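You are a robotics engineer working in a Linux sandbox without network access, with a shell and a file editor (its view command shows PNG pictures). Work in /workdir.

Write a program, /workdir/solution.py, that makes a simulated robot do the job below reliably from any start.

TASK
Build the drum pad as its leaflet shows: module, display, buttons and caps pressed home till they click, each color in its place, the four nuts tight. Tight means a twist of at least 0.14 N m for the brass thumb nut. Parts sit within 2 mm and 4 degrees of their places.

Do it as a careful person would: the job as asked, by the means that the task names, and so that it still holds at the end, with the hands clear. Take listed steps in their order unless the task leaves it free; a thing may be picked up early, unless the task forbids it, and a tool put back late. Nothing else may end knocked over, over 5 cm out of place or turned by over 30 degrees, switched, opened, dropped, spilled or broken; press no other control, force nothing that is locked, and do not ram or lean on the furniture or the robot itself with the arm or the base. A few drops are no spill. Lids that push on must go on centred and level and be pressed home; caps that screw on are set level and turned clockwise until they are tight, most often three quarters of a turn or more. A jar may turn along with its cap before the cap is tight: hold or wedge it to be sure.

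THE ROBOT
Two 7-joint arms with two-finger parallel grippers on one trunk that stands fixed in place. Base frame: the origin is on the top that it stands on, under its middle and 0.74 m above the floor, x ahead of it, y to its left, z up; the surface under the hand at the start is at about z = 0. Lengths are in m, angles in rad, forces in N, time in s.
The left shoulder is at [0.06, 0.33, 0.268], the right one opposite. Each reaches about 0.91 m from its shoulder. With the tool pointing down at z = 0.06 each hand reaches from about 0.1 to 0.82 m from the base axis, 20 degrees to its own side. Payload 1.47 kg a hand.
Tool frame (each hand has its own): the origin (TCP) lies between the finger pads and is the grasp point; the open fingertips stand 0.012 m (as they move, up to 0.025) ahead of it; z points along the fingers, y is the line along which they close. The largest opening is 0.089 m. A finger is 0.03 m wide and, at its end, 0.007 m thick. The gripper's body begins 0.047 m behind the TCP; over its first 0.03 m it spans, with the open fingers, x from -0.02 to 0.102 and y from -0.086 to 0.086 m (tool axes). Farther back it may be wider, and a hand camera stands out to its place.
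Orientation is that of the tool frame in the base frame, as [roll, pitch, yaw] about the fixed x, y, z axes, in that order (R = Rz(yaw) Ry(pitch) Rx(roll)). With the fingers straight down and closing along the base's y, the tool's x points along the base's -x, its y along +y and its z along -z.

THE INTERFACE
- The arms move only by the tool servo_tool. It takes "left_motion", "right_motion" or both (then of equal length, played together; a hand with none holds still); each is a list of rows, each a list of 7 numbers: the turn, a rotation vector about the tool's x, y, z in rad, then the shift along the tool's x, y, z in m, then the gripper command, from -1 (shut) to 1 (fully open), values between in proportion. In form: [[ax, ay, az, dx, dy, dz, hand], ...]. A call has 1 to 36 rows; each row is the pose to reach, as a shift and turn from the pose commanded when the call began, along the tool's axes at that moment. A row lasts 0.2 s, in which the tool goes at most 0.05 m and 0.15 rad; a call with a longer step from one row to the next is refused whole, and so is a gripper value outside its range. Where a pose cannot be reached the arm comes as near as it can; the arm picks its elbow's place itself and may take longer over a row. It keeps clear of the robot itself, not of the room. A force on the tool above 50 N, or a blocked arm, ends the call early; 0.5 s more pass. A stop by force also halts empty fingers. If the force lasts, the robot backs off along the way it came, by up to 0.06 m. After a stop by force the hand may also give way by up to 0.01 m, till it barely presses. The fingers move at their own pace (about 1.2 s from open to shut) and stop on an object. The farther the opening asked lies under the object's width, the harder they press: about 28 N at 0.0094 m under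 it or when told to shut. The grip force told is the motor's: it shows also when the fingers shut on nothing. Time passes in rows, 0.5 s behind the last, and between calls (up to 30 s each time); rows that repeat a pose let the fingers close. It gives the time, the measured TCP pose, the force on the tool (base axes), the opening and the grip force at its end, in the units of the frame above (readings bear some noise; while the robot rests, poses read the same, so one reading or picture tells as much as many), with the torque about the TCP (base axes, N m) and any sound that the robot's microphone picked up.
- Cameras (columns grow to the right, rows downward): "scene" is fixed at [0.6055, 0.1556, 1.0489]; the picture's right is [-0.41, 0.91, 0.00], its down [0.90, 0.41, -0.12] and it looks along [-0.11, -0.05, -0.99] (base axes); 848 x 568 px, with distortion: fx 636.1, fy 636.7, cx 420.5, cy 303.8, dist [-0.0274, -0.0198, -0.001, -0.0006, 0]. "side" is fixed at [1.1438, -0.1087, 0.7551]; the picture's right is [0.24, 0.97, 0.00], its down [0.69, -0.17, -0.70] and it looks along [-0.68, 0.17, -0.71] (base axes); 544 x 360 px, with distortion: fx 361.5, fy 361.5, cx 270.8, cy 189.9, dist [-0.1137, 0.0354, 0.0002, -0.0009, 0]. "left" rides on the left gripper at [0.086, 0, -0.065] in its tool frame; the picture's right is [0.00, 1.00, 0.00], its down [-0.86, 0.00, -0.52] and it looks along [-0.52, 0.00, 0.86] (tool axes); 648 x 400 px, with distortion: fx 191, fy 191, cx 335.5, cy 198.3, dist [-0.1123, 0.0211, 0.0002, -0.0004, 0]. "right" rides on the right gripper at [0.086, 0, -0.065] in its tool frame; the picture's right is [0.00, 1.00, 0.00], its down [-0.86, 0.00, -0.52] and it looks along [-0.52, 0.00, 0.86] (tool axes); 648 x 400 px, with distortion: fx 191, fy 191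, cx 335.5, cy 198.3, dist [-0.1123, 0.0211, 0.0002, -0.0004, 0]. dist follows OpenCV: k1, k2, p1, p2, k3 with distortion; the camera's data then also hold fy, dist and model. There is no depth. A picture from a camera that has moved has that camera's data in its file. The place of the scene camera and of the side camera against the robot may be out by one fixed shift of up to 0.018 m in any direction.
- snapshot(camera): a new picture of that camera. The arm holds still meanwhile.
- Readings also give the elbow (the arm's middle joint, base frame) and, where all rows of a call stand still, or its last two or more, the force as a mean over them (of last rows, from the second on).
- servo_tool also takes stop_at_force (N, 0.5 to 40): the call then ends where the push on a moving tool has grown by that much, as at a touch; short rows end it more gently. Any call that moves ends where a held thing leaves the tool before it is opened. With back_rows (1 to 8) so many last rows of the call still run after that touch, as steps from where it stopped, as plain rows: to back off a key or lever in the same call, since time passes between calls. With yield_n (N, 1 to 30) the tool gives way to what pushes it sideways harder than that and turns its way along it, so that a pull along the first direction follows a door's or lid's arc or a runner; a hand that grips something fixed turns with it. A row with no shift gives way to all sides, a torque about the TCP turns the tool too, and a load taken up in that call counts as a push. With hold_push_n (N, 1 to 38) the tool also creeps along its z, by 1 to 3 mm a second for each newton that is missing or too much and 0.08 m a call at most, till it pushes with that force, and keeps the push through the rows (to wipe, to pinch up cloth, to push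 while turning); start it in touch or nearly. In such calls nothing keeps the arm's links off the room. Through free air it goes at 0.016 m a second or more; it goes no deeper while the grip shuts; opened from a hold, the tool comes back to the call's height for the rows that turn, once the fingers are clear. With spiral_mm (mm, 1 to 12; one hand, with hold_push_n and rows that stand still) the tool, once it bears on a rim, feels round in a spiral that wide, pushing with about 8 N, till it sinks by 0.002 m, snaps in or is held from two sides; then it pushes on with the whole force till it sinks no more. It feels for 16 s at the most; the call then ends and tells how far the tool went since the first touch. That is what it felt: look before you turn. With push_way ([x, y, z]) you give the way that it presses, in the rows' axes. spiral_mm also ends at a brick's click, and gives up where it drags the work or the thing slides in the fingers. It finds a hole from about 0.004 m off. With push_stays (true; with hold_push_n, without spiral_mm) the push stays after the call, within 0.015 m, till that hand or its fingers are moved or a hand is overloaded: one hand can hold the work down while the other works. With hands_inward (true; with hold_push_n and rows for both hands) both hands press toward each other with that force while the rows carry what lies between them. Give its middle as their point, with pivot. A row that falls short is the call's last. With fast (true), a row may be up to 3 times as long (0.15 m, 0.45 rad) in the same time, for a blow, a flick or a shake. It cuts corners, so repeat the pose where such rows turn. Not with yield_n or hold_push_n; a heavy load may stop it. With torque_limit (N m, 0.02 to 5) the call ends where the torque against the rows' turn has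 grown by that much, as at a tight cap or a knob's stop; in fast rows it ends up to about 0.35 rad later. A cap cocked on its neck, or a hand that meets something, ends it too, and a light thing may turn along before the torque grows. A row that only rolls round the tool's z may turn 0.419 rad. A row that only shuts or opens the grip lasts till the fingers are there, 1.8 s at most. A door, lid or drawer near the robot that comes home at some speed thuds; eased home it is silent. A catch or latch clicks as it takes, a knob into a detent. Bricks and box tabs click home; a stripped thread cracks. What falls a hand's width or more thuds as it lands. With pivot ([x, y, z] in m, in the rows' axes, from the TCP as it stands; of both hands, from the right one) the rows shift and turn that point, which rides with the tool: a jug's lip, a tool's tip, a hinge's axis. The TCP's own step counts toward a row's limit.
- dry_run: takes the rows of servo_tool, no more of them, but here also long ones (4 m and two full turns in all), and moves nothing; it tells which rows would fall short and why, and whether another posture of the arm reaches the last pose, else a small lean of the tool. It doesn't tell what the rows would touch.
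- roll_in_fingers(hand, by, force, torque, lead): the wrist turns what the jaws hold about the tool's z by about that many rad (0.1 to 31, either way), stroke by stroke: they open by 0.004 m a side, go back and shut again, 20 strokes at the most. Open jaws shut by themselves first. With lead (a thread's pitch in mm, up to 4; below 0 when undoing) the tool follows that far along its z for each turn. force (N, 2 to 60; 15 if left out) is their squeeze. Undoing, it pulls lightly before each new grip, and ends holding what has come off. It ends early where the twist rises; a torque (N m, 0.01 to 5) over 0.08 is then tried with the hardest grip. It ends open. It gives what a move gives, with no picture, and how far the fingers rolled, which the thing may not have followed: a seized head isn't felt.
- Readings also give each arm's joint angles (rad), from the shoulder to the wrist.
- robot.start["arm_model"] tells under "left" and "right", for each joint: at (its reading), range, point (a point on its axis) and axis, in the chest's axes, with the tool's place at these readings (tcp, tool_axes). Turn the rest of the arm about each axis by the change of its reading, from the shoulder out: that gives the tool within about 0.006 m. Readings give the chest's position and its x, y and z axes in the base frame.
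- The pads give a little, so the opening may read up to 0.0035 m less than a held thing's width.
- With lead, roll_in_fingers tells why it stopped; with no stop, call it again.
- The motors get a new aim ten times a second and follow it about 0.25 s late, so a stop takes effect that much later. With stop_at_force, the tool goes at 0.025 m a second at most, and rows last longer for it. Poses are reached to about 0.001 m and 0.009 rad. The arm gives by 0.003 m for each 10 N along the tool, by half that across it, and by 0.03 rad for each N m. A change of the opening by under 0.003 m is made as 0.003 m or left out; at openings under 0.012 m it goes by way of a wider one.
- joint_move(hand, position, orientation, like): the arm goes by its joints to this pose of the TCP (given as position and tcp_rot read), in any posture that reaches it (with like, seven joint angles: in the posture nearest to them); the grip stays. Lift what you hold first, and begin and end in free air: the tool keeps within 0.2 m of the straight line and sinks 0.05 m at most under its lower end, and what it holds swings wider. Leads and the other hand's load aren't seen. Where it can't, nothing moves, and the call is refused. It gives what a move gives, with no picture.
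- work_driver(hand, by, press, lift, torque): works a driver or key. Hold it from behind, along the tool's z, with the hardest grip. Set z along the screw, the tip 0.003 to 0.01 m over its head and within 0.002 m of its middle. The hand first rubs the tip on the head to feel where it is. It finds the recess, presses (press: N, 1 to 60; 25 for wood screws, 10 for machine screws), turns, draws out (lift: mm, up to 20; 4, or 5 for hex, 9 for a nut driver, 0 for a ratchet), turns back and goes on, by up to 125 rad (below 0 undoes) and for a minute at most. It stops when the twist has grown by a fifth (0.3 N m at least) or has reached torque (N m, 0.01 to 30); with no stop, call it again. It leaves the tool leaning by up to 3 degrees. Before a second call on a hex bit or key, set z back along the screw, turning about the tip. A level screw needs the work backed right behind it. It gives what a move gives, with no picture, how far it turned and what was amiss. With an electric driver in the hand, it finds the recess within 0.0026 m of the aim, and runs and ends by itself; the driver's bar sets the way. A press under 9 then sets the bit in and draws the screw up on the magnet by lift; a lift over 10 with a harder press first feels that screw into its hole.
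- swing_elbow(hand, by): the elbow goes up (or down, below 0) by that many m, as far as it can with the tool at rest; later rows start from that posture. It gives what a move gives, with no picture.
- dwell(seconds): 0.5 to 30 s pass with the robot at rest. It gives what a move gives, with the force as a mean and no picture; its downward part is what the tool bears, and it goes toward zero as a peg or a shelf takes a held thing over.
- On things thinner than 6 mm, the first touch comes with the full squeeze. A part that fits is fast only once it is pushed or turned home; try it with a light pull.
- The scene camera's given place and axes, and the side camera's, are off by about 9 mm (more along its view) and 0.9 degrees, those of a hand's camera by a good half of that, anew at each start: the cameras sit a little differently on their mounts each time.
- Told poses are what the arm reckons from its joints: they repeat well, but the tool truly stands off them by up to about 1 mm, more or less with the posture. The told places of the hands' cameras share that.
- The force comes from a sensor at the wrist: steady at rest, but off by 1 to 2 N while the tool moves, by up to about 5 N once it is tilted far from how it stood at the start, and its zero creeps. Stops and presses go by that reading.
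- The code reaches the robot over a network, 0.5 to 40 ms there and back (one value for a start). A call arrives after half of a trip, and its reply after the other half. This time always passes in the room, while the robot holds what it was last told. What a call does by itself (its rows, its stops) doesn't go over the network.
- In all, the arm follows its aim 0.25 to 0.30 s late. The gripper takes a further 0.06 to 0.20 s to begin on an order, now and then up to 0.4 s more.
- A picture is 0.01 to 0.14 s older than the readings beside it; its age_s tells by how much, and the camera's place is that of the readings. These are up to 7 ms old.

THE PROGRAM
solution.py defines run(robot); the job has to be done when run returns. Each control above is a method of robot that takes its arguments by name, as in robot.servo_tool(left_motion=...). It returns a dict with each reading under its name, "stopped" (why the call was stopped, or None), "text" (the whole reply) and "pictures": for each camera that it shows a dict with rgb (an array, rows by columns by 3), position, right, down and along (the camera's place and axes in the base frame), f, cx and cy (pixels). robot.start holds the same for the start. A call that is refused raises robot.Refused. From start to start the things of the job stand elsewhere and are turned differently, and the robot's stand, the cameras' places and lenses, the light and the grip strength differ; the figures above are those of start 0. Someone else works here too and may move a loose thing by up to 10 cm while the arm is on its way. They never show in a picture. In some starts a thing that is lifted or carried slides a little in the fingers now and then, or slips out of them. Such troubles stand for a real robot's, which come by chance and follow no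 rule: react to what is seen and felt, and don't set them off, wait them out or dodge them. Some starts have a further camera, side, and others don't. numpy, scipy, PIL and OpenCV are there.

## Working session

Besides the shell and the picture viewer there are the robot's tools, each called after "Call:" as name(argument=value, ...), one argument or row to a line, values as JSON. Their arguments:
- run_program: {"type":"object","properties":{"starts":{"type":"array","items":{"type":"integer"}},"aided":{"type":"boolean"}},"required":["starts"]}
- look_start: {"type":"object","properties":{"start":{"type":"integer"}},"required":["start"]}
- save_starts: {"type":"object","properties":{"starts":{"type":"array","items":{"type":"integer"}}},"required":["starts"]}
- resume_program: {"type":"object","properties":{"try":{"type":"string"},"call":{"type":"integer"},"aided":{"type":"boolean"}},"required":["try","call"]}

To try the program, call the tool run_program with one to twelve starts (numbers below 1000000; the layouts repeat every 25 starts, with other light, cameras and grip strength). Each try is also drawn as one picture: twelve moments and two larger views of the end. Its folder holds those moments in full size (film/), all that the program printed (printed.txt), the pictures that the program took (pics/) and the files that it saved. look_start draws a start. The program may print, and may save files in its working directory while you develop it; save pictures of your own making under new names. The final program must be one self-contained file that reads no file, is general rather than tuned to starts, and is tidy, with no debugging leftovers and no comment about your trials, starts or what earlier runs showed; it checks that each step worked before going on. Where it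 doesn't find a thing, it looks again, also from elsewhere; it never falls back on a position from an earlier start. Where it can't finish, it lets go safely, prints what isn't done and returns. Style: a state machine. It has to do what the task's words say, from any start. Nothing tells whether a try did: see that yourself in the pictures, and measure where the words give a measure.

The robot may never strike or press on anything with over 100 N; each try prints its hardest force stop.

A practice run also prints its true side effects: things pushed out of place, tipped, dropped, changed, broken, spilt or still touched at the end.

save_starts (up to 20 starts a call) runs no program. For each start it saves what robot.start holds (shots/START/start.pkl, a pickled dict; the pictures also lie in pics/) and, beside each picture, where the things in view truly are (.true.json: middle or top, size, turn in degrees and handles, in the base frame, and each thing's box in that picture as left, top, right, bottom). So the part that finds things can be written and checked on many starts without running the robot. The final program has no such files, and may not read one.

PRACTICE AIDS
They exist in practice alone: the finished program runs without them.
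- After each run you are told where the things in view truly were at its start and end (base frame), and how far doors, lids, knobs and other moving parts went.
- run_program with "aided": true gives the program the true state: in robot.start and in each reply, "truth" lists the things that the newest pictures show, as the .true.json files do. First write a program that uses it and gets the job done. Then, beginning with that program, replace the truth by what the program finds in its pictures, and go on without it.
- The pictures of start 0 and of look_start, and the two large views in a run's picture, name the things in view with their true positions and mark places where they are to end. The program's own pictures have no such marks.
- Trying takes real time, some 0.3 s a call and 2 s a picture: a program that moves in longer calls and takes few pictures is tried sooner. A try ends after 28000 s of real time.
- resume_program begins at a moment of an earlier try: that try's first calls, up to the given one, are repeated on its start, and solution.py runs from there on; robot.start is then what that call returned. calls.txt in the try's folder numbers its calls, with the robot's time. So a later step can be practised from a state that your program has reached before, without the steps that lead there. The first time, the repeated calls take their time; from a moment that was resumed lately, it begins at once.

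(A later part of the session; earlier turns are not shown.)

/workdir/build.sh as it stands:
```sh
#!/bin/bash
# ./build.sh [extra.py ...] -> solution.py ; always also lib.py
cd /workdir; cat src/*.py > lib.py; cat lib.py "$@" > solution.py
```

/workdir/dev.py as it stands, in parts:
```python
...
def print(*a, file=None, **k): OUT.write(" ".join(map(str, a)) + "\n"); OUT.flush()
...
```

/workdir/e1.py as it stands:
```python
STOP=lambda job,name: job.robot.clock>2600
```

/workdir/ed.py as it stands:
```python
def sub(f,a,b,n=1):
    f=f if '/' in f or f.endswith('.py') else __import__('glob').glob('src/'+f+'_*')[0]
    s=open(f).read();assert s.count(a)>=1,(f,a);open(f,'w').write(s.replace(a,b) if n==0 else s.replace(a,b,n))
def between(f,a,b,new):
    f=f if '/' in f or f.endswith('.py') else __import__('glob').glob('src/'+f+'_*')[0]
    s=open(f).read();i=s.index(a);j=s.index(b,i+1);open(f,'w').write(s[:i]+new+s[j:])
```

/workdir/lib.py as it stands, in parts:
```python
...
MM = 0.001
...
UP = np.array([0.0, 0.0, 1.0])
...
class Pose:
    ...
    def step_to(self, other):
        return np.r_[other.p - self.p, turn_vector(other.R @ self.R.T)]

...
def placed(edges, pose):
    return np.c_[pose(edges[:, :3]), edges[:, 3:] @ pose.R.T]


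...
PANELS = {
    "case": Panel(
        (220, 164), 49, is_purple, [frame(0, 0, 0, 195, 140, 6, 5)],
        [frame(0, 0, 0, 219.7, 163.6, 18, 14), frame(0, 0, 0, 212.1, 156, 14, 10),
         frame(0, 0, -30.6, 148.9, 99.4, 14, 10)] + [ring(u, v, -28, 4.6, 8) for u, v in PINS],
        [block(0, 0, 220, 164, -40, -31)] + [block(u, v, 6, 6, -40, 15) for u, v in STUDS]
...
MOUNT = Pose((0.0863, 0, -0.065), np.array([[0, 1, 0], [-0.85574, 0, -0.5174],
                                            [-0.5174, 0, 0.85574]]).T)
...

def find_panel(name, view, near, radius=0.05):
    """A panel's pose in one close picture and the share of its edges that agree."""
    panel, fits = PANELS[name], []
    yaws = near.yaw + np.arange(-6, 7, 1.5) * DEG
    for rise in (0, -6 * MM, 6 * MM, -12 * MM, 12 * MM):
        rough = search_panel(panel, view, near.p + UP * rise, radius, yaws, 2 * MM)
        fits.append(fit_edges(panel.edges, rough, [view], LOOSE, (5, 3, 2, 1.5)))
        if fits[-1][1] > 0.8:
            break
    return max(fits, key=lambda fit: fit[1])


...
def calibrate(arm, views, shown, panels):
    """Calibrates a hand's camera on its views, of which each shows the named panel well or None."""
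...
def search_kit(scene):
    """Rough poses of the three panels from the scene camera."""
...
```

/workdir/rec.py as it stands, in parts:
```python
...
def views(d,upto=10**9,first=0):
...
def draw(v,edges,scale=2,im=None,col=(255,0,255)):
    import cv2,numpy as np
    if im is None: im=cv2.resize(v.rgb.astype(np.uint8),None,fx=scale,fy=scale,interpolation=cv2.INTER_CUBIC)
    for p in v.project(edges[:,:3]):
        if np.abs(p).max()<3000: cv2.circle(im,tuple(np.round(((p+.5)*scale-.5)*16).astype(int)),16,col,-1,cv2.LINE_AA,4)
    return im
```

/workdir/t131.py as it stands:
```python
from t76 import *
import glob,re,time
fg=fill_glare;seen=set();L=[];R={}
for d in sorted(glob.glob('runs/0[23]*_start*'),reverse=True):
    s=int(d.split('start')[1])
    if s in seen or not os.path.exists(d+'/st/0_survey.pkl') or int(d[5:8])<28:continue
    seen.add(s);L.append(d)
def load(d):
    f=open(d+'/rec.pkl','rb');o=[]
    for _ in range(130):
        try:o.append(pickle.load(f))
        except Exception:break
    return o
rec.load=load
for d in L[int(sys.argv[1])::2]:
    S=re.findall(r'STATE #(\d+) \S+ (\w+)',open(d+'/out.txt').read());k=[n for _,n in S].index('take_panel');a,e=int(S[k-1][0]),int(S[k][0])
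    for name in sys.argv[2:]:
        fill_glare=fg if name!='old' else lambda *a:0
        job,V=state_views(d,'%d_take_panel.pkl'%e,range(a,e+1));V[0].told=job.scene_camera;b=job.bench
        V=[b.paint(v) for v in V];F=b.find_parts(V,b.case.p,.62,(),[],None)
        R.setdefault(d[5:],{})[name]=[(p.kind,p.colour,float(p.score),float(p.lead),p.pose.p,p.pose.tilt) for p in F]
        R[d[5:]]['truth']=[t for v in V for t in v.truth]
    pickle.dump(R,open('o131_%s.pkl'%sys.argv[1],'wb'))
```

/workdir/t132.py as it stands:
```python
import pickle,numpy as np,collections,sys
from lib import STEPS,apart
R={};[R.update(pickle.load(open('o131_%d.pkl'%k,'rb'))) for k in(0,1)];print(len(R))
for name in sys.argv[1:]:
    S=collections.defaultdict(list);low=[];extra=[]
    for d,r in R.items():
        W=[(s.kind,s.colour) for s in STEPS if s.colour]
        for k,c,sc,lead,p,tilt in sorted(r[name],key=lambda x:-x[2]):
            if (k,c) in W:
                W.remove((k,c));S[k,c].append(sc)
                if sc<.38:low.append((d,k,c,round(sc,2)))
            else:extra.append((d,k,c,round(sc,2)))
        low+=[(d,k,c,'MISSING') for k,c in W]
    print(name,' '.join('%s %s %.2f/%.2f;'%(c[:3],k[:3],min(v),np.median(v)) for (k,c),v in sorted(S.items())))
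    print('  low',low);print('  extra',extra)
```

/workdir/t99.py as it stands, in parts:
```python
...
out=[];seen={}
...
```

```bash
cd /workdir && pkill -f t131.py; sleep 1; rm -f done131; sed -i 's/^        fill_glare=fg/        sys.modules["t76"].fill_glare=fg/' t131.py; export OMP_NUM_THREADS=1; nohup sh -c "python3 t131.py 0 old new > o1.txt 2>&1 & python3 t131.py 1 old new > o2.txt 2>&1; wait; touch done131" >/dev/null 2>&1 &
cd /workdir; sed -n '/STATE #[0-9]* .* fit_part the slate/,/STATE/p' runs/039_start209/out.txt | grep -v servo | cut -c1-130; grep -A3 -B1 "stop_at_force': 4" runs/039_start209/out.txt | sed -n '1,0p'; echo; grep -B12 "didn't close" runs/039_start207/out.txt | head -14 | cut -c1-130; echo; sed -n '1,/STATE #38/p' runs/039_start216/out.txt | grep -v "servo\|look\|joint" | cut -c1-70 | tail -32
```

```text
STATE #109 175.4 fit_part the slate display at (0, 52) wall 485
     #111 look left
  in_fingers [0.1 2.7]
  fit_edges n285 share 0.85 [ 0.33 -0.19 -0.12  0.   -0.    0.06]
  held [ 0.17  0.01 24.36] [-0.    0.    2.73] ERR [0.05 0.09 0.01] tilt 0.1/0 yaw -1.72
   board ERR [ -0.09  -0.74 -20.  ] tilt 0.0/0 yaw 0.17
  pressed calls 6 over floor 8.6 False
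  pressed calls 7 over floor 9.6 False
  pressed calls 7 over floor 8.3 False
  pressed calls 6 over floor 8.5 False
  pressed calls 7 over floor 8.9 False
  pressed calls 7 over floor 8.7 False
  pressed calls 5 over floor 7.8 True
  height 5.8 clicked True xy [ 1.69 -0.67]
STATE #183 239.1 press the slate display at (0, 52) wall 661
     #58 104.3 r servo n1 [409.2 -28.3  61.6] w20.0 F [0.1, -0.3, -1.1] Tz 0.0 q3 -0.016  

STATE #419 666.1 inspect the red button at (-72, -8) wall 1868
     #420 670.0 r servo n15 [ 303.8 -443.7  359.5] w88.8 F [0.1, -0.2, 0.0] Tz 0.0 q3 -0.258  
     #421 672.0 l servo n6 [431.2 290.5 105.2] w55.6 F [-0.6, -0.7, 0.5] Tz 0.0 q3 0.061  
     #422 look left
     #423 674.1 l servo n8 [434.3 278.3 116.6] w55.6 F [-0.8, -0.6, 0.5] Tz 0.0 q3 -0.038  
     #424 look left
  part sc 0.93 lead 0.26 tilt 0 l FIT c0.5 pick(l0 r0) put(l0 R0.67) ERR [-0.29  0.31  0.25] tilt 0.0/0 yaw 78.02
STATE #424 674.1 take_part the red button at (-72, -8) wall 1881
     #425 678.4 l servo n2 [434.3 278.4 116.5] w30.4 F [-0.6, -0.6, 0.4] Tz -0.01 q3 -0.037  
     #426 681.1 l servo n11 [434.  278.3  65.1] w30.4 F [-1.0, -0.2, 0.5] Tz 0.01 q3 -0.035 {'stop_at_force': 6} 
     #427 682.4 l servo n1 [434.  278.4  65.3] w0.0 F [-0.7, -0.7, 0.3] Tz 0.0 q3 -0.035  
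     #428 683.8 l servo n1 [434.  278.4  65.3] w30.0 F [-0.6, -0.7, 0.3] Tz 0.0 q3 -0.035  
SETBACK the red button at (-72, -8) the fingers didn't close on it as they should
Setback with the red button at (-72, -8): the fingers didn't close on it as they should.

  fit_edges n184 share 0.90 [ 1.27 -0.52  0.59 -0.42  0.19  0.39]
  fit_edges n170 share 0.97 [-1.8   1.35  5.18  0.26  0.19 -0.19]
  fit_edges n170 share 0.64 [ 0.3   0.67  2.66 -2.96 -0.72 -0.64]
  fit_edges n170 share 0.44 [ 0.03  0.76  2.89 -1.59 -2.82 -0.93]
  fit_edges n170 share 0.72 [-0.02 -1.86 -0.53  0.69  0.3  -0.2 ]
  fit_edges n170 share 0.39 [ 0.43  0.2   1.62 -0.06  1.05  0.  ]
  fit_edges n170 share 0.61 [ 0.15  0.17 -5.29  1.56  0.98  1.12]
  fit_edges n170 share 0.55 [-0.1   1.8   4.99 -0.05 -0.41 -0.39]
  fit_edges n170 share 0.51 [-0.71 -0.27 -1.76 -1.46 -0.34  0.12]
  fit_edges n170 share 0.54 [-0.54 -0.92  0.04 -0.15 -0.64 -0.26]
  fit_edges n170 share 0.50 [ 0.81 -0.27  2.55  0.04  0.02  0.01]
  fit_edges n170 share 0.47 [-1.17 -0.56 -3.35 -0.14  0.33 -0.19]
  fit_edges n170 share 0.54 [-0.51  0.2   3.25 -1.48 -0.24  0.03]
  fit_edges n170 share 0.45 [-0.38 -0.63 -0.32  1.43 -2.63 -0.34]
  fit_edges n170 share 0.55 [-0.48 -0.42 -1.65  0.08 -0.18 -0.2 ]
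  fit_edges n170 share 0.47 [-0.88  0.35  1.11 -0.06  0.81  0.28]
  fit_edges n170 share 0.52 [-0.22 -0.04  4.52 -0.72 -1.64  0.06]
  fit_edges n170 share 0.97 [-1.8   1.35  5.18  0.26  0.19 -0.19]
  fit_edges n170 share 0.64 [ 0.3   0.67  2.66 -2.96 -0.72 -0.64]
  fit_edges n170 share 0.44 [ 0.03  0.76  2.89 -1.59 -2.82 -0.93]
  fit_edges n170 share 0.72 [-0.02 -1.86 -0.53  0.69  0.3  -0.2 ]
  fit_edges n170 share 0.39 [ 0.43  0.2   1.62 -0.06  1.05  0.  ]
  fit_edges n170 share 0.61 [ 0.15  0.17 -5.29  1.56  0.98  1.12]
  fit_edges n184 share 0.54 [ 0.71  1.28  2.26  0.04  1.29 -0.14]
  fit_edges n184 share 0.47 [-0.58  1.46  4.79  2.73 -0.02 -0.02]
  fit_edges n184 share 0.85 [ 0.64 -1.57 -1.38  0.15 -0.23 -0.14]
  fit_edges n184 share 0.74 [-2.81  1.5   4.89 -2.74 -2.82 -1.24]
  fit_edges n184 share 0.57 [ 1.85 -1.2   4.83 -0.76  3.14 -0.31]
  fit_edges n184 share 0.91 [-0.49 -0.18 -0.76 -0.44  0.2  -0.04]
SETBACK the board the left camera's pictures don't agree
Setback with the board: the left camera's pictures don't agree.
STATE #38 47.2 recover the board wall 68
```

```bash
cd /workdir && cat > t133.py <<'E'
import rec,lib,numpy as np,cv2,pickle
from lib import *
np.set_printoptions(suppress=True,linewidth=200)
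def load(d):
    f=open(d+'/rec.pkl','rb');return [pickle.load(f) for _ in range(45)]
rec.load=load
arms,V,r=rec.views('runs/039_start216',38);sc=V[0];rough=search_kit(sc);arm=arms['left']
W=[v for v in V if v.name=='left'];shown=['board']*2+[None]*3+['case']*2;ims=[]
for v,n in zip(W,shown):
    if n:
        p,s=find_panel(n,v,rough[n]);print(v.call,n,round(s,2),(rough[n].step_to(p)*[1e3,1e3,1e3,57,57,57]).round(1));ims.append(rec.draw(v,placed(PANELS[n].edges,p),1))
a0=lib.adjust
def adj(*a):
    o=a0(*a);print('misfit %.2f'%o[1],(MOUNT.step_to(arm.mount)*[1e3,1e3,1e3,57,57,57]).round(1),arm.bias.round(4),[(n,(rough[n].step_to(p)*[1e3,1e3,1e3,57,57,57]).round(1)[[0,1,5]].tolist()) for n,p in o[0].items()]);return o
lib.adjust=adj
calibrate(arm,W,shown,rough)
cv2.imwrite('v/a.png',np.vstack([np.hstack(ims[:2]),np.hstack(ims[2:])])[...,::-1])
import re
for l in open('runs/039_start216/out.txt'):
    if 'parts' in l:print(l)
E
OMP_NUM_THREADS=1 python3 t133.py
```

```text
26 board 0.97 [ 24.2 -34.6   5.2   0.3   0.2  -0.2]
28 board 0.72 [22.  -5.9  5.5  0.7  0.3 -0.2]
36 case 0.85 [ 24.6 -35.6   4.6   0.1  -0.2  -0.1]
38 case 0.91 [ 15.5 -48.2   5.2  -0.4   0.2  -0. ]
misfit 6.52 [14.5 -5.5  3.1 -0.1 -0.1 -2.7] [ 0.      0.     -0.0008] [('board', [29.0, -18.1, 2.6]), ('case', [36.6, -31.8, 9.1])]
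misfit 3.05 [15.3 -4.9  2.4 -0.1 -0.2 -2.5] [ 0.      0.     -0.0017] [('board', [29.3, -18.6, 2.4]), ('case', [36.7, -31.4, 8.8])]
misfit 1.81 [16.  -4.5  2.1 -0.  -0.3 -2.4] [ 0.      0.     -0.0023] [('board', [29.3, -18.6, 2.3]), ('case', [36.7, -31.3, 8.8])]
misfit 1.18 [16.2 -4.3  2.1 -0.  -0.3 -2.4] [ 0.      0.     -0.0025] [('board', [29.2, -18.6, 2.2]), ('case', [36.6, -31.1, 8.8])]
misfit 0.94 [16.3 -4.2  2.4  0.  -0.4 -2.3] [ 0.      0.     -0.0024] [('board', [29.2, -18.6, 2.1]), ('case', [36.6, -30.9, 8.9])]
  parts 18 bias [array([0. , 0. , 0.7]), array([ 0.1, -0.1,  0.5])]
```

View /workdir/v/a.png

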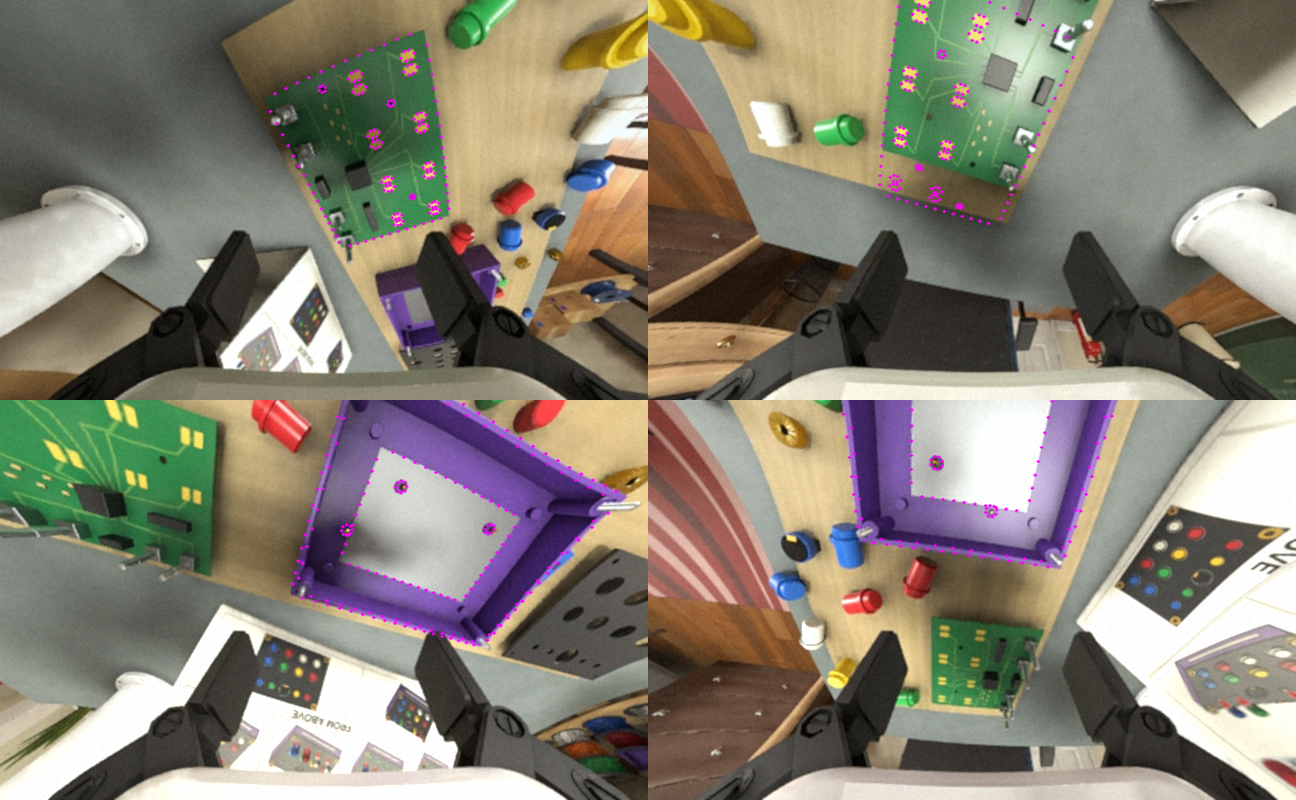

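```bash
cd /workdir && cat > p1.py <<'E'
from ed import *
sub('c','def find_panel(name, view, near, radius=0.05):','def find_panel(name, view, near):')
sub('c','near.p + UP * rise, radius, yaws, 2 * MM)','near.p + UP * rise, 0.08, yaws, 2 * MM)')
E
python3 p1.py; ./build.sh dev.py e1.py; OMP_NUM_THREADS=1 python3 t133.py | sed -n '1,4p;9p'; for i in $(seq 52); do [ -f done131 ] && break; sleep 10; done; ls done131; python3 t132.py old new
```

```text
26 board 0.97 [ 24.2 -34.6   5.2   0.3   0.2  -0.2]
28 board 0.98 [ 21.8 -53.8   5.   -0.1   0.1  -0.2]
36 case 0.85 [ 24.6 -35.6   4.6   0.1  -0.2  -0.1]
38 case 0.91 [ 15.5 -48.2   5.2  -0.4   0.2  -0. ]
misfit 0.50 [-10.2  -1.1   5.5  -0.   -0.   -0.3] [0.     0.     0.0008] [('board', [19.7, -43.7, 0.0]), ('case', [15.0, -37.8, 0.1])]
12
old blu but 0.44/0.67; gre but 0.53/0.85; red but 0.56/0.68; whi but 0.43/0.61; yel but 0.47/0.56; blu cap 0.65/0.82; gre cap 0.70/0.82; red cap 0.60/0.76; yel cap 0.55/0.69; sla dis 0.41/0.46; blu mod 0.60/0.71; bra nut 0.39/0.65;
  low [('039_start212', 'button', 'yellow', 'MISSING')]
  extra [('039_start209', 'button', 'white', 0.27), ('039_start212', 'button', 'white', 0.29), ('039_start212', 'button', 'white', 0.28)]
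new blu but 0.44/0.67; gre but 0.53/0.85; red but 0.56/0.68; whi but 0.43/0.61; yel but 0.39/0.58; blu cap 0.65/0.82; gre cap 0.70/0.82; red cap 0.60/0.76; yel cap 0.57/0.71; sla dis 0.41/0.46; blu mod 0.60/0.71; bra nut 0.40/0.66;
  low []
  extra [('039_start209', 'button', 'white', 0.27), ('039_start212', 'button', 'white', 0.29), ('039_start212', 'button', 'white', 0.28)]ls: cannot access 'done131': No such file or directory
```

```bash
cd /workdir && ls done131 2>/dev/null; pgrep -af t131; wc -l src/*.py
```

```text
9571 sh -c python3 t131.py 0 old new > o1.txt 2>&1 & python3 t131.py 1 old new > o2.txt 2>&1; wait; touch done131
   221 src/a_geometry.py
   266 src/b_kit.py
   262 src/c_view.py
   295 src/d_arm.py
   350 src/e_parts.py
   238 src/f_bench.py
   291 src/g_plan.py
   465 src/h_job.py
  2388 total
```

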